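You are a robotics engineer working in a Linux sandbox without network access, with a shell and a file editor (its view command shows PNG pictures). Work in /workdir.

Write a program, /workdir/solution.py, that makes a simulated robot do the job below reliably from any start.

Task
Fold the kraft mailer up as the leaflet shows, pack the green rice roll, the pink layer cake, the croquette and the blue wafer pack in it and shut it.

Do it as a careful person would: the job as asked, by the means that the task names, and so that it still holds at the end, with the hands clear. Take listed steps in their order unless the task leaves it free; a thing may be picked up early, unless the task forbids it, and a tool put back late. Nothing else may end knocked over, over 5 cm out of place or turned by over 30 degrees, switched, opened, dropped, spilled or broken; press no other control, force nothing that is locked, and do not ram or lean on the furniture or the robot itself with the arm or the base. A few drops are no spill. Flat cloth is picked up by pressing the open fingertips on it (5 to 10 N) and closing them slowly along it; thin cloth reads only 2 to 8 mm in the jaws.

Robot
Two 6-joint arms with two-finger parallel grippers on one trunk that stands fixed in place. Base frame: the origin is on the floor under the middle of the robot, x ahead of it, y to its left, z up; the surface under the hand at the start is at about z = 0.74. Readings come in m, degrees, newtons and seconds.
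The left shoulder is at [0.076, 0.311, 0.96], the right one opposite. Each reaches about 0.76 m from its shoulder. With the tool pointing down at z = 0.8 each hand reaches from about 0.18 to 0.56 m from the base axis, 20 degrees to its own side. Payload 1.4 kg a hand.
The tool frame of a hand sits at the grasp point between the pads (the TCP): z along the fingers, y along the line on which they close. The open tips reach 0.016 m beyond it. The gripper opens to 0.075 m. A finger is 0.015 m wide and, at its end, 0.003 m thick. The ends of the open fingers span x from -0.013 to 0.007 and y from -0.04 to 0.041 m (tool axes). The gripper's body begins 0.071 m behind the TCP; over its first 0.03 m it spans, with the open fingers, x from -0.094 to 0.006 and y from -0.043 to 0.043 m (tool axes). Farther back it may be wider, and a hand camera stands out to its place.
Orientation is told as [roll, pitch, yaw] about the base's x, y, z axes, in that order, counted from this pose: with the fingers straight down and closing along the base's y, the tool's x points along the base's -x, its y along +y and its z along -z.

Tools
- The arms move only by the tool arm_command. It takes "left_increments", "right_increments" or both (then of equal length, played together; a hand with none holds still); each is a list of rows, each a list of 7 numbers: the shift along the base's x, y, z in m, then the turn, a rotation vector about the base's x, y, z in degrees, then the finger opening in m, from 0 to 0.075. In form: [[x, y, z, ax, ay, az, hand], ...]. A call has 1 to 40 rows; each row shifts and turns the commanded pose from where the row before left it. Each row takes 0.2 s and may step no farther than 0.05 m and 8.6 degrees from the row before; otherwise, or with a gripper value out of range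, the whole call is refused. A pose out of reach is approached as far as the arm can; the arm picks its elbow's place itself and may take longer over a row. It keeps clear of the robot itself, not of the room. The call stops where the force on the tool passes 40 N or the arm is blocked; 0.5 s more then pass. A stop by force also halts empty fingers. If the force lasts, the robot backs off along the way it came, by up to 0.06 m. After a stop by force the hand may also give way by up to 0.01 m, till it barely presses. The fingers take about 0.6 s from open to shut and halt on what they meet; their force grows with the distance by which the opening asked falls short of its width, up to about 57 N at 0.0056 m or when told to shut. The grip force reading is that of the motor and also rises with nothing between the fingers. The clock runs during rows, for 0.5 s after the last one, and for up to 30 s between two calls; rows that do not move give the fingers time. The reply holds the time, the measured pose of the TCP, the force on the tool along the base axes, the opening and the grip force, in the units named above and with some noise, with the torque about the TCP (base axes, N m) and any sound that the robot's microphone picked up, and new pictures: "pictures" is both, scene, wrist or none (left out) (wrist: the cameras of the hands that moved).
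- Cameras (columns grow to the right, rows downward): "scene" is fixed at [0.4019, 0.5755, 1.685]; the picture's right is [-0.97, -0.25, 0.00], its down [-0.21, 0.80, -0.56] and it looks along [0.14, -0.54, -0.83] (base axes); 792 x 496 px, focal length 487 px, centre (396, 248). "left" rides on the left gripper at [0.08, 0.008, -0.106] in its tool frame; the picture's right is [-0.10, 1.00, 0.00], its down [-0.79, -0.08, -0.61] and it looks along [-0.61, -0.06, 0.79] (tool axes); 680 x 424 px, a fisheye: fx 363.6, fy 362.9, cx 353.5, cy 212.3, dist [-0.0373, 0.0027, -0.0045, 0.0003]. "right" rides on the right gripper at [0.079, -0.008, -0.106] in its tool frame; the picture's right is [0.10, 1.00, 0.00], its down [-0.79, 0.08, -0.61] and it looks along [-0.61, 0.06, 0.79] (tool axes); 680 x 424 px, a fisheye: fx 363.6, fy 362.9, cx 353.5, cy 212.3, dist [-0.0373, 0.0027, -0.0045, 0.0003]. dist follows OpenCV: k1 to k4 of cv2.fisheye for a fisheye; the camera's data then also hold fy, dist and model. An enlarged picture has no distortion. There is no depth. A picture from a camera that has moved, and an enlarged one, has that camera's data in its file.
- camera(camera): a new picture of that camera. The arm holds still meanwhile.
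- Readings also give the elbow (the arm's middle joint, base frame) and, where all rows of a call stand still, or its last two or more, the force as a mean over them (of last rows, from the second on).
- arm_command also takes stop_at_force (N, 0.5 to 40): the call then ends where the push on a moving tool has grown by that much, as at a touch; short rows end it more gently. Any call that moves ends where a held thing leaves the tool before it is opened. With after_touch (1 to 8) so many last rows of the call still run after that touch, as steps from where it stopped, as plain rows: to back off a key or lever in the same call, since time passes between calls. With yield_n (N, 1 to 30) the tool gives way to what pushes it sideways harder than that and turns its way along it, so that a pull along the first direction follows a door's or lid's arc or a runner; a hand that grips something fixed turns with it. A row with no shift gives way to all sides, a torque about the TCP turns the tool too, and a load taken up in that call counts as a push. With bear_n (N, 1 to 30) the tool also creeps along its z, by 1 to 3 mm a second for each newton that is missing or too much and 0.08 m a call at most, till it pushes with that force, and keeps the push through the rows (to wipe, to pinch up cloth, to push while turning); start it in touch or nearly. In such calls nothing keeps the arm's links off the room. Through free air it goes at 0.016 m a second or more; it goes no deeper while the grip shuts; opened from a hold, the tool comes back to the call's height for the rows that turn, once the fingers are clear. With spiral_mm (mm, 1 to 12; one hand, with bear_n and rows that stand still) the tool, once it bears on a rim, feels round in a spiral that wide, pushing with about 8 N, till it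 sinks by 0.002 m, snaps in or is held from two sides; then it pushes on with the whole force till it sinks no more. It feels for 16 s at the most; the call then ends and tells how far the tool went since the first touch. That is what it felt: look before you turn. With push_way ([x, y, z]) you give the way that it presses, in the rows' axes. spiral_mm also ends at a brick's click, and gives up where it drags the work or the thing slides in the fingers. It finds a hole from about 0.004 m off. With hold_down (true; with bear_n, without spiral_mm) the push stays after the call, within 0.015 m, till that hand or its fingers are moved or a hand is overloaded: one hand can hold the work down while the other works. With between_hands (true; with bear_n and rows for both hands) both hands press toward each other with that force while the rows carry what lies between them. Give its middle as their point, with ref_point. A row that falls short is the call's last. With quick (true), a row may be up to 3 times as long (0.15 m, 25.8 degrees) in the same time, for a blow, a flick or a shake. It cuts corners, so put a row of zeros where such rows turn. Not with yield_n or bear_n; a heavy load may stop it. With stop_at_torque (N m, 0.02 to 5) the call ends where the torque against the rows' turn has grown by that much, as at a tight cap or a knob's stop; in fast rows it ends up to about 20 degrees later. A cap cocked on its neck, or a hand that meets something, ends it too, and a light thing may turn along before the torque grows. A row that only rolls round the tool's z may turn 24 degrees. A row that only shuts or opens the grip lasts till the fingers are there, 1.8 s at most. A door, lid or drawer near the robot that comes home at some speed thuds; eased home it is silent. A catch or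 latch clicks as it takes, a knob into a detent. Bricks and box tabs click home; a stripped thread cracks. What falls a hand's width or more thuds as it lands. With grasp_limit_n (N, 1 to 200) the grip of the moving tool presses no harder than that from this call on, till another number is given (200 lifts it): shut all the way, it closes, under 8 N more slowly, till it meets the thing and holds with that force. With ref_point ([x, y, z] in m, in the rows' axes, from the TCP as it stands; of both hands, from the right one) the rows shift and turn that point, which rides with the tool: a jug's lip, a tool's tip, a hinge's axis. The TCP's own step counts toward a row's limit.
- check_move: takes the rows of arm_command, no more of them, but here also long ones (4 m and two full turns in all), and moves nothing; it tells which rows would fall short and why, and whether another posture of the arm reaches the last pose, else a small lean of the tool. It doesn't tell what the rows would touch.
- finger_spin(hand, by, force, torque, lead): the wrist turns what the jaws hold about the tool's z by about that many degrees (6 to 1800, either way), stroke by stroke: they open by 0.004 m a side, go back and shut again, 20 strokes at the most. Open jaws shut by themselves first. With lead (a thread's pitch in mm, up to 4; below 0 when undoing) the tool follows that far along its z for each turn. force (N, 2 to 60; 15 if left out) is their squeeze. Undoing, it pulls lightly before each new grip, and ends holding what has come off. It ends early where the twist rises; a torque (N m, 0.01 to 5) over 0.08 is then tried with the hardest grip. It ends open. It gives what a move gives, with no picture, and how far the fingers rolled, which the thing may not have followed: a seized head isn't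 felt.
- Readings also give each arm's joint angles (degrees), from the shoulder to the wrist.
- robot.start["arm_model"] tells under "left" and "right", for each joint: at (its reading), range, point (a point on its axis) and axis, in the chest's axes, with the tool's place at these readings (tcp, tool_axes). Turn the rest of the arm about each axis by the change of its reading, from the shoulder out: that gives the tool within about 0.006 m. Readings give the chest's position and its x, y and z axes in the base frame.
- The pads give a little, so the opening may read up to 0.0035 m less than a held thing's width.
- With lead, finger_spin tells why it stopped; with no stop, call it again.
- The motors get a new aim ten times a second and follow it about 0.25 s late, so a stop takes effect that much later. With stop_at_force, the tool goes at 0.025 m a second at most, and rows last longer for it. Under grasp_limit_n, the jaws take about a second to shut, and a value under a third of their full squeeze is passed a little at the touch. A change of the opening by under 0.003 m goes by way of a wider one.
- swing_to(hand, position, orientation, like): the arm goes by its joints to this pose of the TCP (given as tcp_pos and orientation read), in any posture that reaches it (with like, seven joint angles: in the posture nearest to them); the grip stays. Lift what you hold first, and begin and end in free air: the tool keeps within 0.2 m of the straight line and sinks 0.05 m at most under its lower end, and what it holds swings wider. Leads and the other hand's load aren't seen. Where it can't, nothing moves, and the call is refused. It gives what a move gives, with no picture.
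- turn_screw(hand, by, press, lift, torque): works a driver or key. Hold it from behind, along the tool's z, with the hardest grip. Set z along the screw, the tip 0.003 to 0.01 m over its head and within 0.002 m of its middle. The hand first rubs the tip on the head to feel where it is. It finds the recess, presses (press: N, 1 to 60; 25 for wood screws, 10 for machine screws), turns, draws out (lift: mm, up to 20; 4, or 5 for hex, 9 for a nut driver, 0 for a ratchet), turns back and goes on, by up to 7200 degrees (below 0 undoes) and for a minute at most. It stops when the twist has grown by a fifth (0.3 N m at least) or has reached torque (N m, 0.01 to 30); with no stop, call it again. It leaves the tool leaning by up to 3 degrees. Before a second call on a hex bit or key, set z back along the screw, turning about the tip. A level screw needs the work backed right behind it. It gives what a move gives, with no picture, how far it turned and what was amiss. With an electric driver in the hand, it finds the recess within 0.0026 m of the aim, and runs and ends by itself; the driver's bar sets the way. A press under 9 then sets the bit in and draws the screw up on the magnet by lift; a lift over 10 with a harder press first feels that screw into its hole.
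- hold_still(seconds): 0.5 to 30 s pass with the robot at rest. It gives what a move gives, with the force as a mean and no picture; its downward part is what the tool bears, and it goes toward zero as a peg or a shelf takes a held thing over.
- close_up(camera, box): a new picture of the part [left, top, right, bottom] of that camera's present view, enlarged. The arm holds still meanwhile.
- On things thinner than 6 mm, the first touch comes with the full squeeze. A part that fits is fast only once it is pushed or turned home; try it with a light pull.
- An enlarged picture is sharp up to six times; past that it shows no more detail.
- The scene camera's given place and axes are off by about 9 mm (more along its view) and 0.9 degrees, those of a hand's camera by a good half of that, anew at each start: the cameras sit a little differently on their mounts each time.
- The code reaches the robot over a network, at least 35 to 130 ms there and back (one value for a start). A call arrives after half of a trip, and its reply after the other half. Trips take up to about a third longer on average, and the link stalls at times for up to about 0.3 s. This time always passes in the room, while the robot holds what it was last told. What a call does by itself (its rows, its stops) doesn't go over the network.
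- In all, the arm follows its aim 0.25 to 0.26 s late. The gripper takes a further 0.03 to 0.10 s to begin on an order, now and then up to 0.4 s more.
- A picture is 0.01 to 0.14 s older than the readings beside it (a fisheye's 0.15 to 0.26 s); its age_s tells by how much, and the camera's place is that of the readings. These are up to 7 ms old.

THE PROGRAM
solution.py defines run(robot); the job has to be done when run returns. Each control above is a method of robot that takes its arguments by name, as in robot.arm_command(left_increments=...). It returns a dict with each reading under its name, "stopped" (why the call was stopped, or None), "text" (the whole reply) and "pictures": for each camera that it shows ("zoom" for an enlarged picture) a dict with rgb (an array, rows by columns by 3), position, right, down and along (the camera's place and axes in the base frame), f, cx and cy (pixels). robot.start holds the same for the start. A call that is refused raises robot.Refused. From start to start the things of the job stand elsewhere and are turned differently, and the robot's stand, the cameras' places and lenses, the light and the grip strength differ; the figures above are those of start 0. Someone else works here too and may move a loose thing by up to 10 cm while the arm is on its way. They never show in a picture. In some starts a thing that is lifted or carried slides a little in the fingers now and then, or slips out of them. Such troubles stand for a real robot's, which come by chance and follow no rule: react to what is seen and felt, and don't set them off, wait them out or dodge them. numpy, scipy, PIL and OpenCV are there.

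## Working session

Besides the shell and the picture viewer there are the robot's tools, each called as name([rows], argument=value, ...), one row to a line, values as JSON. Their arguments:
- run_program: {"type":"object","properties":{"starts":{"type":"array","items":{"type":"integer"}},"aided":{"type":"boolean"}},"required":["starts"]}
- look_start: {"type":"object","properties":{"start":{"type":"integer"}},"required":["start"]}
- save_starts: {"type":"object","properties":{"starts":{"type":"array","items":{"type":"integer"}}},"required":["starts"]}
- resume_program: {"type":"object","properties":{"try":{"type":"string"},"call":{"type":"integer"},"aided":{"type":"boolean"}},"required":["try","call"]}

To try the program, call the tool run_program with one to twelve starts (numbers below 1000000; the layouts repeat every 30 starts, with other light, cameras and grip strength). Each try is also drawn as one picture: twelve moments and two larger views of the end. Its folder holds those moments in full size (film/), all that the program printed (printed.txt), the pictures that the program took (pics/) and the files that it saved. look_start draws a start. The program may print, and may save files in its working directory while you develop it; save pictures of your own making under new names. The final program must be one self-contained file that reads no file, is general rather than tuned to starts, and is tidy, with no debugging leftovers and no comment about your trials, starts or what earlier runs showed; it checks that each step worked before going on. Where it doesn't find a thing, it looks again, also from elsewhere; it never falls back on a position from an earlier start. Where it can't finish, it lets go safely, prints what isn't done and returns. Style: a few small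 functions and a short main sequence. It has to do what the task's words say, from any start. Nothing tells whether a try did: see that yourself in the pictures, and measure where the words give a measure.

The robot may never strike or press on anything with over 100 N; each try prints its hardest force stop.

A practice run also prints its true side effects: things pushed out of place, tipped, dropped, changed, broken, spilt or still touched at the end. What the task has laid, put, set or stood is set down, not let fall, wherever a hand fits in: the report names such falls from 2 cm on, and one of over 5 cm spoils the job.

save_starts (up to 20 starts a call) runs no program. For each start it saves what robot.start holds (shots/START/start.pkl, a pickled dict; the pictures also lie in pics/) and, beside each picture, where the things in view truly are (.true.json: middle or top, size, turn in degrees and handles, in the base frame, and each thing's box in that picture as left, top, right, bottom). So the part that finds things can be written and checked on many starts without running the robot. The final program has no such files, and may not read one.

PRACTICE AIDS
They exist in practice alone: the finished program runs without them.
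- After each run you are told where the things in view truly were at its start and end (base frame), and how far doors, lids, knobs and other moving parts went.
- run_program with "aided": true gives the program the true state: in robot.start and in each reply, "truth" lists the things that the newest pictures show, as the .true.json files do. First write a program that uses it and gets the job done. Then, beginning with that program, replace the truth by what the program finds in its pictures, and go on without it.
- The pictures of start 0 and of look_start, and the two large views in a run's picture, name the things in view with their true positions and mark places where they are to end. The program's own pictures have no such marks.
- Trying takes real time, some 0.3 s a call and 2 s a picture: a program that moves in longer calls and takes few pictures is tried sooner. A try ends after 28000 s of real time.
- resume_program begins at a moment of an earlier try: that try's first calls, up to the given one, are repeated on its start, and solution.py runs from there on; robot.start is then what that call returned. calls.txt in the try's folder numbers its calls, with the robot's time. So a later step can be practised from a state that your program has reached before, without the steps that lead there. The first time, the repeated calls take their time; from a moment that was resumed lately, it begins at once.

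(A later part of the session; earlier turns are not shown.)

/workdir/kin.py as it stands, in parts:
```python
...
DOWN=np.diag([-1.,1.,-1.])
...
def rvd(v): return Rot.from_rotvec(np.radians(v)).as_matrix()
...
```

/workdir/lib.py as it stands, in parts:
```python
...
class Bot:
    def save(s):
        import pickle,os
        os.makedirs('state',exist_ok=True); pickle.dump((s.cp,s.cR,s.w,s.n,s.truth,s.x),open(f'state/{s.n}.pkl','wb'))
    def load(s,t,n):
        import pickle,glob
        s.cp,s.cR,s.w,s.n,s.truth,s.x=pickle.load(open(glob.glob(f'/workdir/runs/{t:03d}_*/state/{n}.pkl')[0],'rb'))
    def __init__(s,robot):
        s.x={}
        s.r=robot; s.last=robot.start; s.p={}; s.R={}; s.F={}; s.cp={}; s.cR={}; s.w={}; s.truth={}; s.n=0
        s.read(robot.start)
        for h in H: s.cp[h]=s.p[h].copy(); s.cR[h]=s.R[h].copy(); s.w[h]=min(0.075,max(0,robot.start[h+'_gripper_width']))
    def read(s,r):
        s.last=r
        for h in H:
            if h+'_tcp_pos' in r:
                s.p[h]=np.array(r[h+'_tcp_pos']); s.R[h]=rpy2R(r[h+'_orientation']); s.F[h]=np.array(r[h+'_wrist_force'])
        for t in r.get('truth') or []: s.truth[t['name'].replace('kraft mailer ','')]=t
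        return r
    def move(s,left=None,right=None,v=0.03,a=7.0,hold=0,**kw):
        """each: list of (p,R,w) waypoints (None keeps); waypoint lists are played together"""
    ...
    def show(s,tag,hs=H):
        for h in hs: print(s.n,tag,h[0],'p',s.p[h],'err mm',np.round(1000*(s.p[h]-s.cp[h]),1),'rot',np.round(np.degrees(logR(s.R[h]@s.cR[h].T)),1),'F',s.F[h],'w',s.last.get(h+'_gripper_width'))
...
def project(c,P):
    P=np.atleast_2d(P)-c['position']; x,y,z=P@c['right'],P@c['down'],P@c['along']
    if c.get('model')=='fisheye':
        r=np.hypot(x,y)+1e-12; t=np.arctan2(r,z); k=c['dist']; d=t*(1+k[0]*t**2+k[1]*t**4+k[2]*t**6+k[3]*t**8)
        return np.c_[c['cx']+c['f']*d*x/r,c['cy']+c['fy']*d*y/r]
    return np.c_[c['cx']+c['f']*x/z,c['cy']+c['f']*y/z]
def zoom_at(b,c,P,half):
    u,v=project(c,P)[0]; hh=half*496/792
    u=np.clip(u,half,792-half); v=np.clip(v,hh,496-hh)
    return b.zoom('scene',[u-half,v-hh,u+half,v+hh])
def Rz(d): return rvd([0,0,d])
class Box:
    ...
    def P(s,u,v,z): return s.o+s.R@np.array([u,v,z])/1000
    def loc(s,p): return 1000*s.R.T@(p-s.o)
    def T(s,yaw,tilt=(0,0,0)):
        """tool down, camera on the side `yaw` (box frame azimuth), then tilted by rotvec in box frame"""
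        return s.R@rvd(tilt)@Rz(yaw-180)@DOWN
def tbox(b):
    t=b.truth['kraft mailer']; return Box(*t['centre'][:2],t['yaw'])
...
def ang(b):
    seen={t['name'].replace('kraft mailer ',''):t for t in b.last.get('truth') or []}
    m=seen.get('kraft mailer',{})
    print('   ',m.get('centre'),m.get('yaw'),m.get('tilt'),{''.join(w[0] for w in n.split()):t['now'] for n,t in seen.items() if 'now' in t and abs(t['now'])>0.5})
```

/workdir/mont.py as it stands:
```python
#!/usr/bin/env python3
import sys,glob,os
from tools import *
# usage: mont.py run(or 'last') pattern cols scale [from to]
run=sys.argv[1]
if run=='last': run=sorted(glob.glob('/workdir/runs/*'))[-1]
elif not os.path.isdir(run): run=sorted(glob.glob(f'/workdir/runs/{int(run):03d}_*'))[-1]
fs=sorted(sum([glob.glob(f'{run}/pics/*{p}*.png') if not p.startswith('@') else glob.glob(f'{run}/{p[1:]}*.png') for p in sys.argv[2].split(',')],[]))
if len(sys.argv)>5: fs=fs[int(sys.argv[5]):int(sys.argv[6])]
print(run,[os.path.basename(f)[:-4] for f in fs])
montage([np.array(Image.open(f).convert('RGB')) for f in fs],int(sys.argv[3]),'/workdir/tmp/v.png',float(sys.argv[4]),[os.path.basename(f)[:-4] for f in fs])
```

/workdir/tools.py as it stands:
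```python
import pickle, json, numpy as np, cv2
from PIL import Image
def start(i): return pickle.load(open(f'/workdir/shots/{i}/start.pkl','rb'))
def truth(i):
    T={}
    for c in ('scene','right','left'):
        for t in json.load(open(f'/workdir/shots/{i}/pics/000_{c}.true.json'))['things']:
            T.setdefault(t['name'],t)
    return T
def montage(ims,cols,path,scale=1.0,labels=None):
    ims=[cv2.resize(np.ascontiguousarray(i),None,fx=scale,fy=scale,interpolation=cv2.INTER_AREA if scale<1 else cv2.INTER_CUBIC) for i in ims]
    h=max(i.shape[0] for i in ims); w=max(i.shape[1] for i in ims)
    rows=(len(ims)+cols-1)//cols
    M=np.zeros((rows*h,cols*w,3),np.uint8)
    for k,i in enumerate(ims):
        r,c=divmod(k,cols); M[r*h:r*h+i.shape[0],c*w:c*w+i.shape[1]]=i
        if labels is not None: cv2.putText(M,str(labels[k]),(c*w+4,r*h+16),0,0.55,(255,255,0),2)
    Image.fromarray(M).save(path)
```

resume_program(try="005_start15", call=8, aided=true)

```text
start 15: the program ran to its end; ended at 25 s after 15 calls; force stops 0; side effects: order box is still touched; picture: runs/007_start15/film.png
truly, at the start (base frame, m): kraft mailer middle [0.432, 0.083, 0.741], turned -72.0 degrees; green rice roll middle [0.443, 0.393, 0.754], turned -84.0 degrees; kraft mailer inside top [0.436, 0.085, 0.742], turned -72.0 degrees; pink layer cake middle [0.523, 0.396, 0.754], turned -93.0 degrees; croquette middle [0.41, -0.343, 0.754], turned 159.0 degrees; blue wafer pack middle [0.385, -0.419, 0.753], turned 168.0 degrees; kraft mailer left outer wall middle [0.394, 0.2, 0.741], turned to -0.0 degrees (shut 90.0, open 0.0); kraft mailer left front ear middle [0.313, 0.166, 0.741], turned to -0.0 degrees (shut 90.0, open 0.0); kraft mailer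 left wall top middle [0.384, 0.232, 0.741], turned to 0.0 degrees (shut 90.0, open 0.0); kraft mailer left inner wall middle [0.374, 0.263, 0.741], turned to 0.0 degrees (shut 90.0, open 0.0); kraft mailer right front ear middle [0.384, -0.053, 0.741], turned to -0.0 degrees (shut 90.0, open 0.0); kraft mailer front wall middle [0.348, 0.056, 0.741], turned to 0.0 degrees (shut 90.0, open 0.0); kraft mailer left back ear middle [0.48, 0.22, 0.741], turned to 0.0 degrees (shut 90.0, open 0.0); kraft mailer back wall middle [0.517, 0.111, 0.741], turned to -0.0 degrees (shut 90.0, open 0.0); kraft mailer right wall top middle [0.48, -0.065, 0.741], turned to 0.0 degrees (shut 90.0, open 0.0); kraft mailer right inner wall middle [0.49, -0.096, 0.741], turned to 0.0 degrees (shut 90.0, open 0.0)
truly, at the end (base frame, m): kraft mailer middle [0.44, 0.083, 0.741], turned -69.0 degrees; green rice roll middle [0.443, 0.393, 0.754], turned -84.0 degrees; kraft mailer inside top [0.444, 0.084, 0.742], turned -69.0 degrees; pink layer cake middle [0.523, 0.396, 0.754], turned -93.0 degrees; croquette middle [0.41, -0.343, 0.754], turned 159.0 degrees; kraft mailer left outer wall middle [0.396, 0.198, 0.741], turned to 0.0 degrees (shut 90.0, open 0.0); kraft mailer front wall middle [0.358, 0.051, 0.742], turned to 1.1 degrees (shut 90.0, open 0.0); kraft mailer left back ear middle [0.48, 0.222, 0.741], turned to 0.0 degrees (shut 90.0, open 0.0); kraft mailer left wall top middle [0.384, 0.229, 0.741], turned to -0.0 degrees (shut 90.0, open 0.0); kraft mailer back wall middle [0.523, 0.115, 0.741], turned to 0.0 degrees (shut 90.0, open 0.0); kraft mailer right front ear middle [0.4, -0.056, 0.742], turned to 0.0 degrees (shut 90.0, open 0.0); kraft mailer left inner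 wall middle [0.372, 0.259, 0.741], turned to -0.0 degrees (shut 90.0, open 0.0); kraft mailer left front ear middle [0.317, 0.159, 0.742], turned to 0.0 degrees (shut 90.0, open 0.0); kraft mailer left lid wing middle [0.568, 0.247, 0.741], turned to 0.0 degrees (shut 90.0, open 0.0); kraft mailer right outer wall middle [0.485, -0.032, 0.741], turned to 0.0 degrees (shut 90.0, open 0.0); kraft mailer lid middle [0.605, 0.147, 0.741], turned to -0.0 degrees (shut 90.0, open 0.0)
truly, parts that move: kraft mailer left outer wall turns from 90 (shut) to 0 (open) degrees: -0 at the start, -0 to -0 on the way, 0 at the end; kraft mailer left front ear turns from 90 (shut) to 0 (open) degrees: -0 at the start, -0 to -0 on the way, 0 at the end; kraft mailer left wall top turns from 90 (shut) to 0 (open) degrees: 0 at the start, 0 to 0 on the way, -0 at the end; kraft mailer left inner wall turns from 90 (shut) to 0 (open) degrees: 0 at the start, 0 to 0 on the way, -0 at the end; kraft mailer right front ear turns from 90 (shut) to 0 (open) degrees: -0 at the start, -0 to -0 on the way, 0 at the end; kraft mailer front wall turns from 90 (shut) to 0 (open) degrees: 0 at the start, 0 to 2 on the way, 1.1 at the end; kraft mailer left back ear turns from 90 (shut) to 0 (open) degrees: 0 at the start, 0 to 0 on the way, 0 at the end; kraft mailer back wall turns from 90 (shut) to 0 (open) degrees: -0 at the start, -0 to -0 on the way, 0 at the end
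9 -135 3 [  30.1 -134.9    7.6] [ 1.5 -3.6  2.5]
10 -115 3 [  31.6 -130.4    6.4] [ 3.6 -5.8  2.7]
11 -105 3 [  32.  -119.2    6.4] [ 4.3 -9.1  5.4]
12 -100 3 [  32.1 -119.     6.5] [ 1.1 -5.4  2.8]
13 -95 3 [  33.  -118.     6.3] [ 5.2 -8.9  4.7]
    [0.434, 0.083, 0.741] -71.0 0 {}
14 -95 8 [  37.5 -112.7    7.4] [ 1.7 -5.2 -0.5]
15 -95 12 [  38.8 -111.3    8.3] [ 1.7 -4.2  0.5]
    [0.44, 0.083, 0.741] -69.0 0 {'fw': 1.0}
16 -95 20 [  38.5 -110.9    9.9] [ 0.7 -1.9 -1.7]
    [0.44, 0.083, 0.741] -69.0 0 {'fw': 2.0}
17 -90 30 [ 29.8 -93.4  26.3] [-0.1 -1.9 -0.2]
    [0.44, 0.083, 0.741] -69.0 0 {'fw': 1.1}
18 -80 35 [ 28.4 -81.1  37.4] [ 2. -4.  0.]
    [0.44, 0.083, 0.741] -69.0 0 {'fw': 1.1}
19 -60 40 [ 28.9 -66.3  40.1] [ 5.  -8.   1.4]
    [0.44, 0.083, 0.741] -69.0 0 {'fw': 1.1}
20 -125 40 [  31.2 -130.2   36.9] [-2.9  4.8 -1. ]
    [0.44, 0.083, 0.741] -69.0 0 {'fw': 1.1}
21 -125 40 [  31.7 -131.2   36.2] [-1.4  2.5 -0.4]
22 -125 40 [  31.6 -131.3   36.2] [-0.9  2.7 -1. ]
23 -125 40 [  31.6 -131.4   36.2] [-0.6  2.3 -0.5]
```

```bash
cd /workdir; cat >> lib.py <<'E'
def servo(b,h,p,R,w=None,n=3,tol=0.0015):
    """go to p, then push the command on until the reading agrees"""
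    b.move(**{h:[(p,R,w)]})
    for _ in range(n):
        e=p-b.p[h]
        if np.linalg.norm(e)<tol: break
        b.move(**{h:[(b.cp[h]+e,R,w)]})
E
cat > solution.py <<'E'
import sys,time,os
sys.path.insert(0,'/workdir')
from lib import *
def run(robot):
    b=Bot(robot); B=tbox(b); sc=robot.start['pictures']['scene']
    h='right'
    def pose(vA,zA,roll,w,u=35):
        R=B.T(0,(-roll,0,0))
        y=R[:,1]*np.sign(R[:,1]@B.R[:,1])
        return B.P(u,vA,zA)-0.016*R[:,2]-y*w/2,R,w
    def G(*a,**k):
        b.move(right=[pose(*a)],**k); w=b.last['right_gripper_width']; R=b.R[h]; y=R[:,1]*np.sign(R[:,1]@B.R[:,1])
        t=b.p[h]+0.016*R[:,2]
        print(b.n,a,'A',np.round(B.loc(t+y*w/2),1),'B',np.round(B.loc(t-y*w/2),1),'F',np.round(B.R.T@b.F[h],1),w,b.last['right_grip_force'])
        if 'pictures' in k: ang(b)
    b.move(left=[([0.3,0.35,1.0],DOWN,0)],right=[pose(-52,60,0,0.075)])
    G(-52,20,0,0.075)
    G(-52,-8,0,0.075,pictures='wrist')
    G(-55,-8,0,0.066)
    G(-57,-8,0,0.058,pictures='wrist')
    G(-57,-8,8,0.056,pictures='wrist')
    G(-57,-8,16,0.054,pictures='wrist')
    G(-57,-8,22,0.04,pictures='wrist')
    G(-57,-8,22,0.02,pictures='wrist')
    G(-57,-8,22,0.0,pictures='wrist')
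E
```

```text
(no output)
```

run_program(starts=[15], aided=true)

```text
start 15: the program ran to its end; ended at 14 s after 10 calls; force stops 0; side effects: order box is still touched; picture: runs/008_start15/film.png
truly, at the start (base frame, m): kraft mailer middle [0.432, 0.083, 0.741], turned -72.0 degrees; green rice roll middle [0.443, 0.393, 0.754], turned -84.0 degrees; kraft mailer inside top [0.436, 0.085, 0.742], turned -72.0 degrees; pink layer cake middle [0.523, 0.396, 0.754], turned -93.0 degrees; croquette middle [0.41, -0.343, 0.754], turned 159.0 degrees; blue wafer pack middle [0.385, -0.419, 0.753], turned 168.0 degrees; kraft mailer left outer wall middle [0.394, 0.2, 0.741], turned to -0.0 degrees (shut 90.0, open 0.0); kraft mailer left front ear middle [0.313, 0.166, 0.741], turned to -0.0 degrees (shut 90.0, open 0.0); kraft mailer left wall top middle [0.384, 0.232, 0.741], turned to 0.0 degrees (shut 90.0, open 0.0); kraft mailer left inner wall middle [0.374, 0.263, 0.741], turned to 0.0 degrees (shut 90.0, open 0.0); kraft mailer right front ear middle [0.384, -0.053, 0.741], turned to -0.0 degrees (shut 90.0, open 0.0); kraft mailer front wall middle [0.348, 0.056, 0.741], turned to 0.0 degrees (shut 90.0, open 0.0); kraft mailer left back ear middle [0.48, 0.22, 0.741], turned to 0.0 degrees (shut 90.0, open 0.0); kraft mailer back wall middle [0.517, 0.111, 0.741], turned to -0.0 degrees (shut 90.0, open 0.0); kraft mailer right wall top middle [0.48, -0.065, 0.741], turned to 0.0 degrees (shut 90.0, open 0.0); kraft mailer right inner wall middle [0.49, -0.096, 0.741], turned to 0.0 degrees (shut 90.0, open 0.0)
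truly, at the end (base frame, m): kraft mailer middle [0.436, 0.093, 0.741], turned -72.0 degrees; green rice roll middle [0.443, 0.396, 0.754], turned -84.0 degrees; kraft mailer inside top [0.44, 0.095, 0.742], turned -72.0 degrees; pink layer cake middle [0.523, 0.398, 0.754], turned -93.0 degrees; croquette middle [0.41, -0.343, 0.754], turned 159.0 degrees; blue wafer pack middle [0.385, -0.419, 0.753], turned 168.0 degrees; kraft mailer front wall middle [0.351, 0.067, 0.741], turned to 0.3 degrees (shut 90.0, open 0.0); kraft mailer right front ear middle [0.387, -0.043, 0.741], turned to 0.1 degrees (shut 90.0, open 0.0); kraft mailer right outer wall middle [0.473, -0.024, 0.741], turned to 0.0 degrees (shut 90.0, open 0.0); kraft mailer right wall top middle [0.483, -0.056, 0.741], turned to 0.0 degrees (shut 90.0, open 0.0); kraft mailer back wall middle [0.521, 0.12, 0.741], turned to -0.0 degrees (shut 90.0, open 0.0); kraft mailer right back ear middle [0.554, 0.01, 0.741], turned to 0.0 degrees (shut 90.0, open 0.0); kraft mailer right inner wall middle [0.493, -0.087, 0.741], turned to 0.0 degrees (shut 90.0, open 0.0); kraft mailer left front ear middle [0.318, 0.177, 0.741], turned to 0.3 degrees (shut 90.0, open 0.0); kraft mailer left outer wall middle [0.399, 0.211, 0.741], turned to 0.1 degrees (shut 90.0, open 0.0); kraft mailer left wall top middle [0.389, 0.242, 0.741], turned to 0.2 degrees (shut 90.0, open 0.0)
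truly, parts that move: kraft mailer left outer wall turns from 90 (shut) to 0 (open) degrees: -0 at the start, -0 to 0.1 on the way, 0.1 at the end; kraft mailer left front ear turns from 90 (shut) to 0 (open) degrees: -0 at the start, -0 to 0.3 on the way, 0.3 at the end; kraft mailer left wall top turns from 90 (shut) to 0 (open) degrees: 0 at the start, 0 to 0.3 on the way, 0.2 at the end; kraft mailer left inner wall turns from 90 (shut) to 0 (open) degrees: 0 at the start, 0 to 0 on the way, 0 at the end; kraft mailer right front ear turns from 90 (shut) to 0 (open) degrees: -0 at the start, -0 to 0.1 on the way, 0.1 at the end; kraft mailer front wall turns from 90 (shut) to 0 (open) degrees: 0 at the start, 0 to 0.3 on the way, 0.3 at the end; kraft mailer left back ear turns from 90 (shut) to 0 (open) degrees: 0 at the start, 0 to 0 on the way, 0 at the end; kraft mailer back wall turns from 90 (shut) to 0 (open) degrees: -0 at the start, -0 to -0 on the way, -0 at the end
2 (-52, 20, 0, 0.075) A [ 34.6 -49.5  23.6] B [  34.3 -124.7   23.2] F [ 1.2 -0.3  1.1] 0.0752 0.1
3 (-52, -8, 0, 0.075) A [ 34.4 -49.7   9. ] B [  34.  -124.4    8.4] F [-1.4  0.9  7.2] 0.0747 0.0
    [0.432, 0.083, 0.741] -72.0 0 {}
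4 (-55, -8, 0, 0.066) A [ 33.8 -51.4   8.8] B [  33.6 -116.9    7.4] F [ 5.  -7.   6.9] 0.0655 0.2
5 (-57, -8, 0, 0.058) A [ 33.8 -53.1   8.6] B [  33.4 -110.8    7.2] F [ 1.5 -3.3  5. ] 0.0577 0.1
    [0.43, 0.083, 0.741] -72.0 0 {}
6 (-57, -8, 8, 0.056) A [ 34.4 -53.    7.6] B [  34.2 -108.7   14.2] F [-2.2  1.9  4.7] 0.0561 0.1
    [0.43, 0.083, 0.741] -72.0 0 {}
7 (-57, -8, 16, 0.054) A [ 35.3 -54.9   6.6] B [  34.9 -107.1   20.5] F [ 4.5 -7.3  4.9] 0.054 0.1
    [0.429, 0.083, 0.741] -72.0 0 {}
8 (-57, -8, 22, 0.04) A [ 24.4 -41.3   6.6] B [ 24.2 -80.2  14.6] F [  6.5 -13.1   3.6] 0.0397 0.0
    [0.439, 0.093, 0.741] -72.0 0 {}
9 (-57, -8, 22, 0.02) A [ 19.2 -38.9   6.8] B [ 19.2 -58.1   9.9] F [ 4.1 -9.6  3.8] 0.0194 0.0
    [0.44, 0.096, 0.741] -72.0 0 {}
10 (-57, -8, 22, 0.0) A [ 19.1 -46.    6.1] B [ 19.1 -46.    6.1] F [  4.4 -11.2   6.1] 0.0 39.9
    [0.436, 0.093, 0.741] -72.0 0 {}
```

```bash
cd /workdir; python3 mont.py last right 3 0.7 1 7
```

```text
/workdir/runs/008_start15 ['003_right', '006_right', '007_right', '008_right', '010_right', '011_right']
```

View /workdir/tmp/v.png

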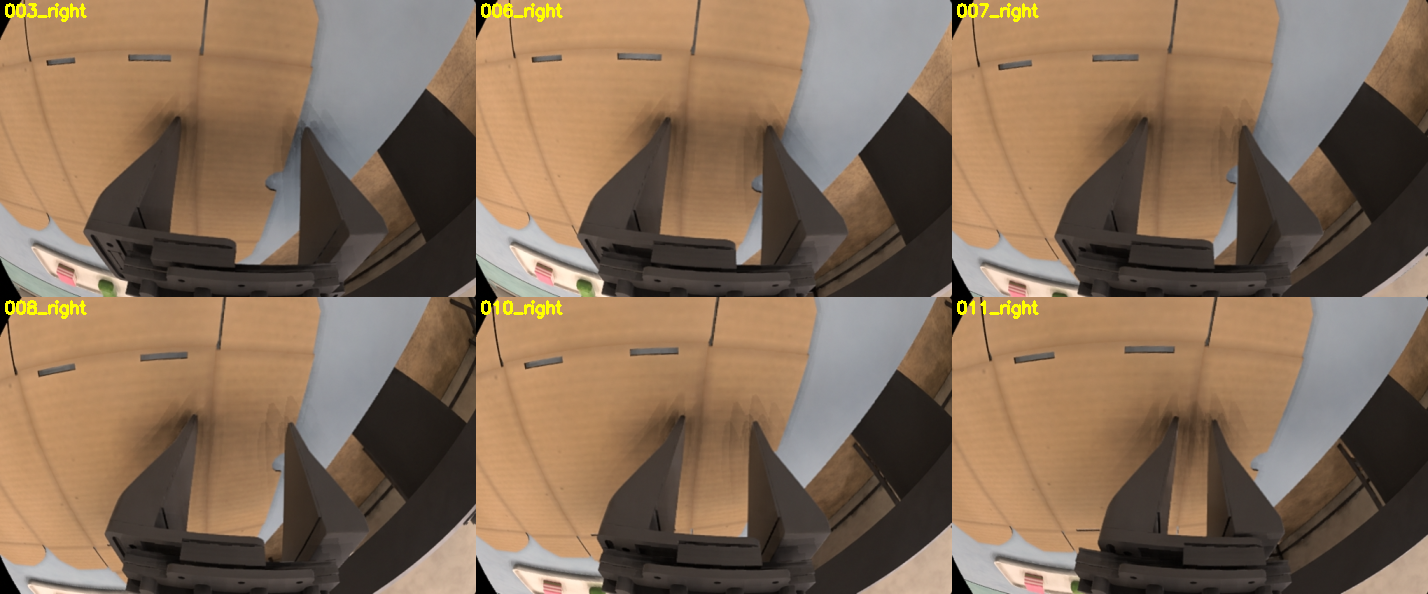

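```bash
cd /workdir; python3 - <<'E'
s=open('lib.py').read()
s=s.replace("""        s.last=r
""","""        s.last=r
        import pickle,os
        os.makedirs('rec',exist_ok=True); pickle.dump(r,open(f'rec/{s.n:04d}_{len(os.listdir("rec")):04d}.pkl','wb'))
""")
open('lib.py','w').write(s)
E
cat > solution.py <<'E'
import sys,time,os
sys.path.insert(0,'/workdir')
from lib import *
def run(robot):
    b=Bot(robot); B=tbox(b); sc=robot.start['pictures']['scene']
    zoom_at(b,sc,B.P(0,85,0),175)
    for u in (-110,110):
        for v in (-50,90,210): zoom_at(b,sc,B.P(u,v,0),90)
    rng=np.random.default_rng(0)
    for h,s in (('left',1),('right',-1)):
        for k in range(14):
            p=np.array([0.40+rng.uniform(-0.07,0.04),0.06+s*0.05+rng.uniform(-0.07,0.07),rng.uniform(0.8,0.92)])
            R=rvd([-s*rng.uniform(0,30),rng.uniform(-25,5),0])@Rz(-s*rng.uniform(-20,110))@DOWN
            b.move(**{h:[(p,R,[0.075,0.04,0.0][k%3])]},hold=1,pictures='wrist'); b.show('',[h])
        b.move(**{h:[([0.3,s*0.4,0.95],DOWN,0.075)]})
E
```

```text
(no output)
```

run_program(starts=[22], aided=true)

```text
start 22: the program ran to its end; ended at 81 s after 37 calls; force stops 0; side effects: none; picture: runs/009_start22/film.png
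truly, at the start (base frame, m): kraft mailer middle [0.468, 0.099, 0.741], turned -78.0 degrees; green rice roll middle [0.594, 0.393, 0.754], turned -104.0 degrees; kraft mailer inside top [0.472, 0.1, 0.742], turned -78.0 degrees; pink layer cake middle [0.67, 0.368, 0.754], turned -113.0 degrees; croquette middle [0.533, -0.3, 0.754], turned 156.0 degrees; blue wafer pack middle [0.504, -0.375, 0.753], turned 165.0 degrees; snack tray middle [0.519, -0.337, 0.745], turned 159.0 degrees; kraft mailer left inner wall middle [0.43, 0.285, 0.741], turned to 0.0 degrees (shut 90.0, open 0.0); kraft mailer left wall top middle [0.437, 0.253, 0.741], turned to 0.0 degrees (shut 90.0, open 0.0); kraft mailer left front ear middle [0.359, 0.195, 0.741], turned to -0.0 degrees (shut 90.0, open 0.0); kraft mailer left outer wall middle [0.444, 0.22, 0.741], turned to -0.0 degrees (shut 90.0, open 0.0)
truly, at the end (base frame, m): kraft mailer middle [0.468, 0.099, 0.741], turned -78.0 degrees; green rice roll middle [0.594, 0.393, 0.754], turned -104.0 degrees; kraft mailer inside top [0.472, 0.1, 0.742], turned -78.0 degrees; pink layer cake middle [0.67, 0.368, 0.754], turned -113.0 degrees; croquette middle [0.533, -0.3, 0.754], turned 156.0 degrees; blue wafer pack middle [0.504, -0.375, 0.753], turned 165.0 degrees; kraft mailer left inner wall middle [0.43, 0.285, 0.741], turned to 0.0 degrees (shut 90.0, open 0.0); kraft mailer left wall top middle [0.437, 0.253, 0.741], turned to 0.0 degrees (shut 90.0, open 0.0); kraft mailer left front ear middle [0.359, 0.195, 0.741], turned to -0.0 degrees (shut 90.0, open 0.0); snack tray middle [0.519, -0.337, 0.745], turned 159.0 degrees; kraft mailer left outer wall middle [0.444, 0.22, 0.741], turned to -0.0 degrees (shut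 90.0, open 0.0); kraft mailer left back ear middle [0.531, 0.23, 0.741], turned to 0.0 degrees (shut 90.0, open 0.0); kraft mailer front wall middle [0.381, 0.082, 0.741], turned to 0.0 degrees (shut 90.0, open 0.0); snack tray middle [0.632, 0.38, 0.745], turned -108.0 degrees; kraft mailer left lid wing middle [0.622, 0.24, 0.741], turned to 0.0 degrees (shut 90.0, open 0.0); kraft mailer right inner wall middle [0.506, -0.086, 0.741], turned to 0.0 degrees (shut 90.0, open 0.0)
truly, parts that move: kraft mailer left inner wall turns from 90 (shut) to 0 (open) degrees: 0 at the start, 0 to 0 on the way, 0 at the end; kraft mailer left wall top turns from 90 (shut) to 0 (open) degrees: 0 at the start, 0 to 0 on the way, 0 at the end; kraft mailer left front ear turns from 90 (shut) to 0 (open) degrees: -0 at the start, -0 to -0 on the way, -0 at the end; kraft mailer left outer wall turns from 90 (shut) to 0 (open) degrees: -0 at the start, -0 to -0 on the way, -0 at the end; kraft mailer front wall turns from 90 (shut) to 0 (open) degrees: 0 at the start, 0 to 0 on the way, 0 at the end; kraft mailer right front ear turns from 90 (shut) to 0 (open) degrees: -0 at the start, -0 to -0 on the way, -0 at the end; kraft mailer right outer wall turns from 90 (shut) to 0 (open) degrees: -0 at the start, -0 to -0 on the way, -0 at the end; kraft mailer back wall turns from 90 (shut) to 0 (open) degrees: -0 at the start, -0 to -0 on the way, -0 at the end
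] F [ 3.3 -1.  -0.3] w 0.0749
12  l p [0.3959 0.0946 0.9172] err mm [-1.8  0.9 -2.5] rot [0.2 0.3 0.1] F [ 6.7 -3.8  0.6] w 0.0397
13  l p [0.4046 0.0933 0.8196] err mm [-1.1 -1.1  3.4] rot [-0.6 -0.5 -0.6] F [ 1.  -1.5  0.7] w 0.0
14  l p [0.38   0.1633 0.9099] err mm [-3.4 -1.2 -2.2] rot [-0.2  0.4  0.1] F [-1.  -0.8 -1.3] w 0.0745
15  l p [0.3957 0.0893 0.8495] err mm [0.3 2.  2.5] rot [-0.3 -0.3  0.4] F [-5.   1.6 -0.5] w 0.0397
16  l p [0.3372 0.1573 0.8955] err mm [-2.   0.7  1. ] rot [ 0.3 -0.3 -0.3] F [-4.2  0.9 -1.3] w 0.0001
17  l p [0.3674 0.0627 0.8556] err mm [0.4 1.7 1.6] rot [ 0.1 -0.5  0.1] F [0.1 0.8 2.7] w 0.0747
18  l p [0.3735 0.069  0.8139] err mm [-1.   1.2  3. ] rot [-0.7  0.3  0.4] F [-0.1  0.6  0.6] w 0.0396
19  l p [0.3501 0.1709 0.8436] err mm [-1.8 -1.  -0.2] rot [-0.6  0.4  0. ] F [ 1.  -0.7 -0.9] w 0.0
20  l p [0.3737 0.1761 0.8575] err mm [-4.7  2.5 -2.5] rot [0.4 0.7 0. ] F [ 0.7 -0.6 -0.6] w 0.0749
21  l p [0.4322 0.1072 0.8923] err mm [-2.2  2.8  1.4] rot [-0.5 -0.2 -0.2] F [-4.9  3.3 -0.9] w 0.0402
23  r p [0.3751 0.0403 0.8858] err mm [-0.5 -2.5  0.5] rot [-0.   0.3 -0.3] F [ 0.5 -0.9  1.6] w 0.0749
24  r p [0.4325 0.0752 0.8039] err mm [ 0.5 -0.3  2.1] rot [-0.1 -0.4 -0.3] F [-4.  -2.7  0.1] w 0.0397
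25  r p [0.3492 0.0753 0.904 ] err mm [ 2.8 -0.9 -2.8] rot [-0.2  0.1  0.4] F [1.7 1.8 0.5] w 0.0
26  r p [0.4195 0.0685 0.8349] err mm [ 1.3 -0.8  3. ] rot [ 0.4 -0.  -0.3] F [-1.4 -0.6  0.7] w 0.0751
27  r p [0.3333 0.0412 0.8718] err mm [-1.2 -1.3 -1.9] rot [-0.4  0.2  0.1] F [-1.2 -1.7  0.4] w 0.0402
28  r p [0.4172 0.0147 0.9087] err mm [ 3.8  2.9 -2.8] rot [ 0.9 -1.5 -0.2] F [-7.9 -5.5 -3.7] w 0.0002
29  r p [ 0.3691 -0.0027  0.9137] err mm [ 1.2 -2.9 -2.2] rot [-0.3  0.1 -0.5] F [4.  3.3 1.2] w 0.0746
30  r p [ 0.4267 -0.0287  0.8165] err mm [-1.  -0.3  1.6] rot [ 0.5 -0.1 -0.2] F [-3.  -1.7  0.3] w 0.0396
31  r p [0.4189 0.0151 0.8359] err mm [-0.2 -3.4  1.3] rot [ 0.  -0.2 -0.4] F [-3.8 -3.4 -0.8] w 0.0
32  r p [ 0.4332 -0.0098  0.8623] err mm [-2.3 -1.5 -4. ] rot [-0.4  0.1  0.4] F [ 3.5  2.  -0.1] w 0.0751
33  r p [0.3742 0.064  0.8018] err mm [-0.5 -3.4 -3.4] rot [-0.4  0.4 -0.5] F [ 4.   4.3 -1.8] w 0.04
34  r p [ 0.3305 -0.0087  0.807 ] err mm [-0.6  0.2 -2.4] rot [-0.3  0.2  0.6] F [ 1.7  1.6 -1. ] w 0.0001
35  r p [ 0.4326 -0.0439  0.9034] err mm [-1.2 -1.7 -0.4] rot [0.1 0.1 0.3] F [-4.  -1.9 -1.1] w 0.0747
36  r p [0.3831 0.0732 0.8943] err mm [-0.7 -3.5  1.2] rot [ 0.3 -0.3 -0.5] F [0.  0.5 0.7] w 0.0399
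```

```bash
cd /workdir; cat >> tools.py <<'E'
import glob
def rundir(n): return sorted(glob.glob(f'/workdir/runs/{n:03d}_*'))[-1] if n else sorted(glob.glob('/workdir/runs/*'))[-1]
def recs(n): return [pickle.load(open(f,'rb')) for f in sorted(glob.glob(rundir(n)+'/rec/*.pkl'))]
E
cat > t1.py <<'E'
from tools import *; from lib import *
R=recs(9); B=Box(0.468,0.099,-78.3,0.742)
Z=[r['pictures']['zoom'] for r in R if 'zoom' in r['pictures']]
S=4
uu,vv=np.meshgrid(np.arange(-240*S,240*S)/S,np.arange(310*S,-140*S,-1)/S)
P=B.o+np.stack([uu,vv,0*uu],-1).reshape(-1,3)@B.R.T/1000
out=np.zeros(uu.shape+(3,),np.uint8)
for z in Z:
    m=project(z,P).reshape(uu.shape+(2,)).astype(np.float32)-0.5
    im=cv2.remap(z['rgb'],m[...,0],m[...,1],cv2.INTER_CUBIC)
    ok=(m[...,0]>2)&(m[...,0]<789)&(m[...,1]>2)&(m[...,1]<493)
    out[ok]=im[ok]
Image.fromarray(out).save('tmp/rect.png')
Image.fromarray(cv2.resize(out,None,fx=0.6,fy=0.6,interpolation=cv2.INTER_AREA)).save('tmp/v.png')
E
python3 t1.py
```

```text
(no output)
```

View /workdir/tmp/v.png

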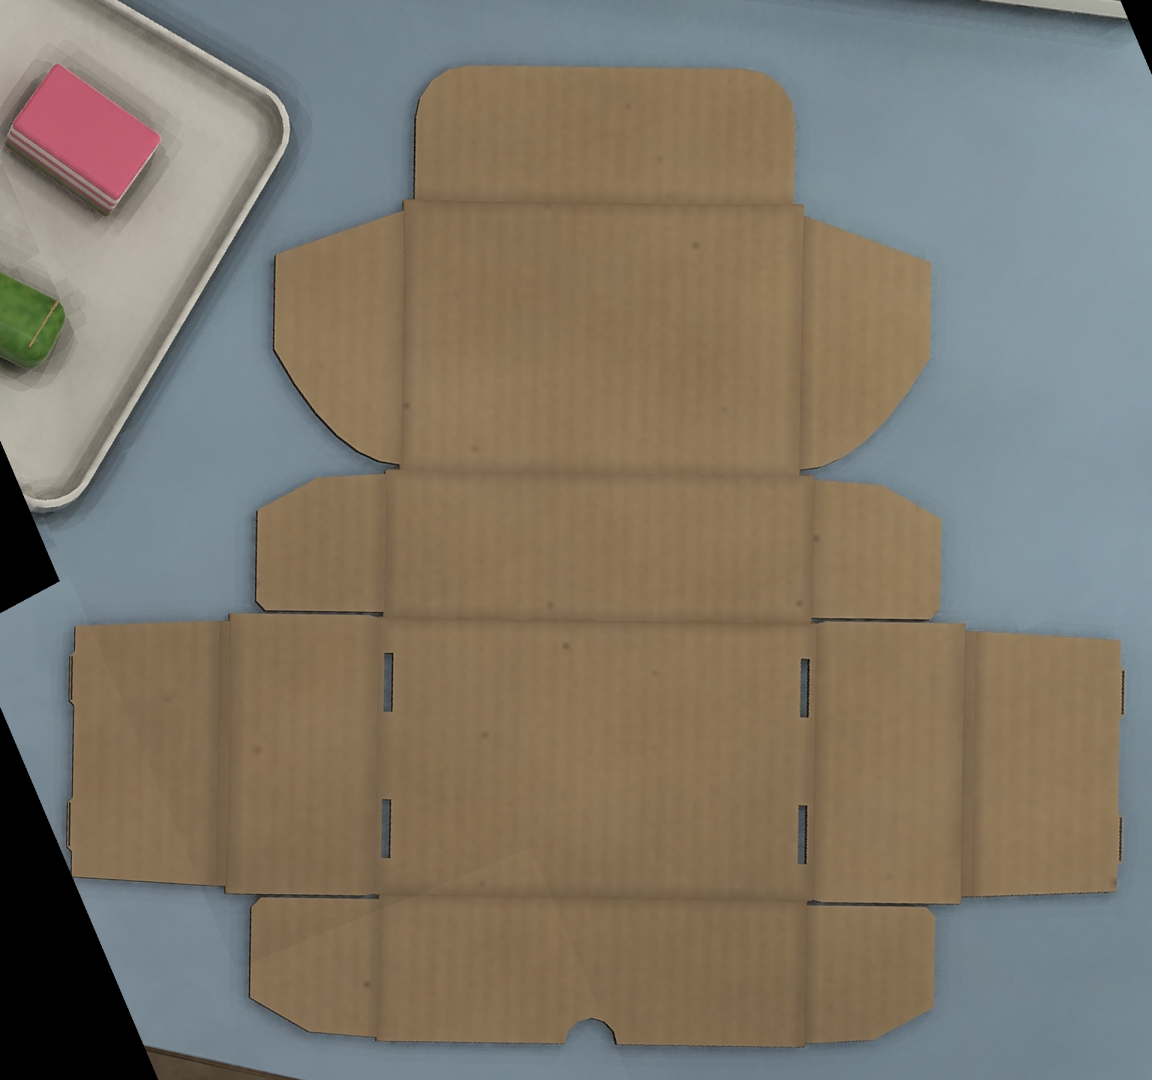

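```bash
cd /workdir; cat > t2.py <<'E'
from tools import *
im=np.array(Image.open('tmp/rect.png'))
src=np.array([(405,200),(804,205),(230,613),(964,625),(225,892),(961,904)])/0.6
dst=np.array([(-83.2,233.8),(83.2,233.8),(-153.7,58),(153.7,58),(-153.7,-58),(153.7,-58)])
Hm,_=cv2.findHomography(src,dst); print(np.round(cv2.perspectiveTransform(src[None],Hm)[0]-dst,2))
f=cv2.GaussianBlur(im.astype(np.float32),(0,0),1)
m=((f[...,0]-f[...,2])/(f[...,0]+f[...,2]+20)>0.08).astype(np.uint8)
n,lab=cv2.connectedComponents(m); m=(lab==lab[1200,990]).astype(np.uint8)
cs,_=cv2.findContours(m,cv2.RETR_LIST,cv2.CHAIN_APPROX_NONE)
for c in cs:
    if cv2.contourArea(c)<200: continue
    a=cv2.approxPolyDP(c,2.2,True).astype(float)
    print([tuple(float(x) for x in np.round(p,1)) for p in cv2.perspectiveTransform(a,Hm)[:,0]])
E
python3 t2.py
```

```text
[[-0.43 -0.32]
 [ 0.59 -0.04]
 [-0.02  0.56]
 [-0.39  0.33]
 [ 0.22 -0.31]
 [ 0.03 -0.23]]
[(89.8, -58.9), (92.3, -57.8), (98.3, -58.7), (117.6, -58.9), (93.4, -59.8)]
[(-90.0, -58.8), (-90.2, -59.9), (-100.3, -59.5), (-93.0, -58.1)]
[(86.0, -18.4), (87.7, -18.3), (88.5, -19.6), (88.6, -40.9), (87.8, -42.6), (85.3, -41.9), (85.2, -20.6)]
[(-87.5, -18.4), (-85.2, -19.4), (-85.0, -41.5), (-86.3, -43.0), (-87.8, -43.0), (-88.8, -42.0), (-88.7, -19.4)]
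[(86.3, 42.9), (87.8, 42.9), (88.5, 40.7), (88.6, 22.6), (87.6, 18.8), (86.1, 18.8), (85.4, 19.8), (85.5, 42.1)]
[(-88.1, 42.6), (-86.1, 42.7), (-85.3, 41.7), (-85.2, 21.1), (-85.9, 18.3), (-88.2, 18.2), (-88.9, 19.2), (-89.1, 38.9)]
[(89.5, 59.3), (90.5, 60.3), (103.3, 59.7), (96.0, 59.4), (92.5, 58.3)]
[(-66.0, 289.1), (-73.0, 284.4), (-78.6, 276.0), (-80.2, 264.8), (-79.9, 235.1), (-80.9, 233.9), (-84.4, 233.0), (-84.8, 229.2), (-136.4, 210.3), (-137.9, 208.7), (-137.6, 169.5), (-130.1, 157.0), (-121.3, 145.0), (-110.7, 133.8), (-101.5, 127.1), (-92.7, 123.2), (-85.3, 122.0), (-84.6, 120.8), (-89.1, 120.0), (-91.0, 117.9), (-118.2, 116.0), (-142.3, 102.5), (-143.3, 101.2), (-143.1, 63.7), (-139.0, 59.7), (-99.7, 59.3), (-153.8, 58.2), (-155.0, 55.2), (-218.1, 52.2), (-218.7, 41.8), (-220.6, 38.8), (-220.5, 21.2), (-218.4, 17.9), (-218.4, -19.5), (-220.3, -23.1), (-220.2, -39.9), (-218.1, -43.1), (-218.4, -51.9), (-217.7, -52.9), (-155.0, -55.7), (-153.8, -56.4), (-153.7, -58.1), (-152.7, -58.9), (-100.8, -59.0), (-100.8, -59.8), (-138.4, -59.9), (-142.6, -64.5), (-142.3, -102.1), (-117.5, -115.9), (-90.6, -117.5), (-88.3, -119.2), (-11.0, -118.8), (-9.3, -113.8), (-5.1, -109.5), (1.3, -108.4), (4.6, -109.3), (9.2, -113.5), (10.5, -118.0), (11.8, -119.0), (88.8, -118.6), (90.2, -117.1), (118.4, -114.9), (139.0, -103.6), (142.7, -100.7), (142.6, -63.5), (139.1, -59.8), (133.8, -59.6), (132.6, -58.7), (152.8, -58.1), (154.5, -55.0), (210.9, -52.4), (217.9, -51.2), (218.3, -41.2), (220.0, -39.0), (220.0, -20.7), (218.2, -18.5), (218.2, 19.4), (220.2, 22.4), (220.2, 40.2), (218.4, 42.7), (218.3, 52.5), (211.3, 53.4), (155.7, 55.5), (153.7, 56.5), (153.4, 58.8), (136.9, 59.2), (136.6, 60.0), (139.1, 60.8), (142.8, 64.9), (142.7, 102.3), (118.2, 116.3), (90.4, 118.2), (88.6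, 120.1), (83.8, 120.8), (84.8, 122.6), (91.3, 123.5), (99.3, 126.9), (109.7, 134.1), (120.8, 145.8), (128.2, 155.8), (136.8, 169.5), (137.2, 209.7), (134.1, 211.4), (84.4, 228.9), (83.6, 229.9), (83.5, 233.4), (79.0, 234.6), (79.2, 269.3), (77.6, 277.1), (72.2, 284.9), (65.8, 289.1), (58.0, 290.8), (-58.5, 290.7)]
```

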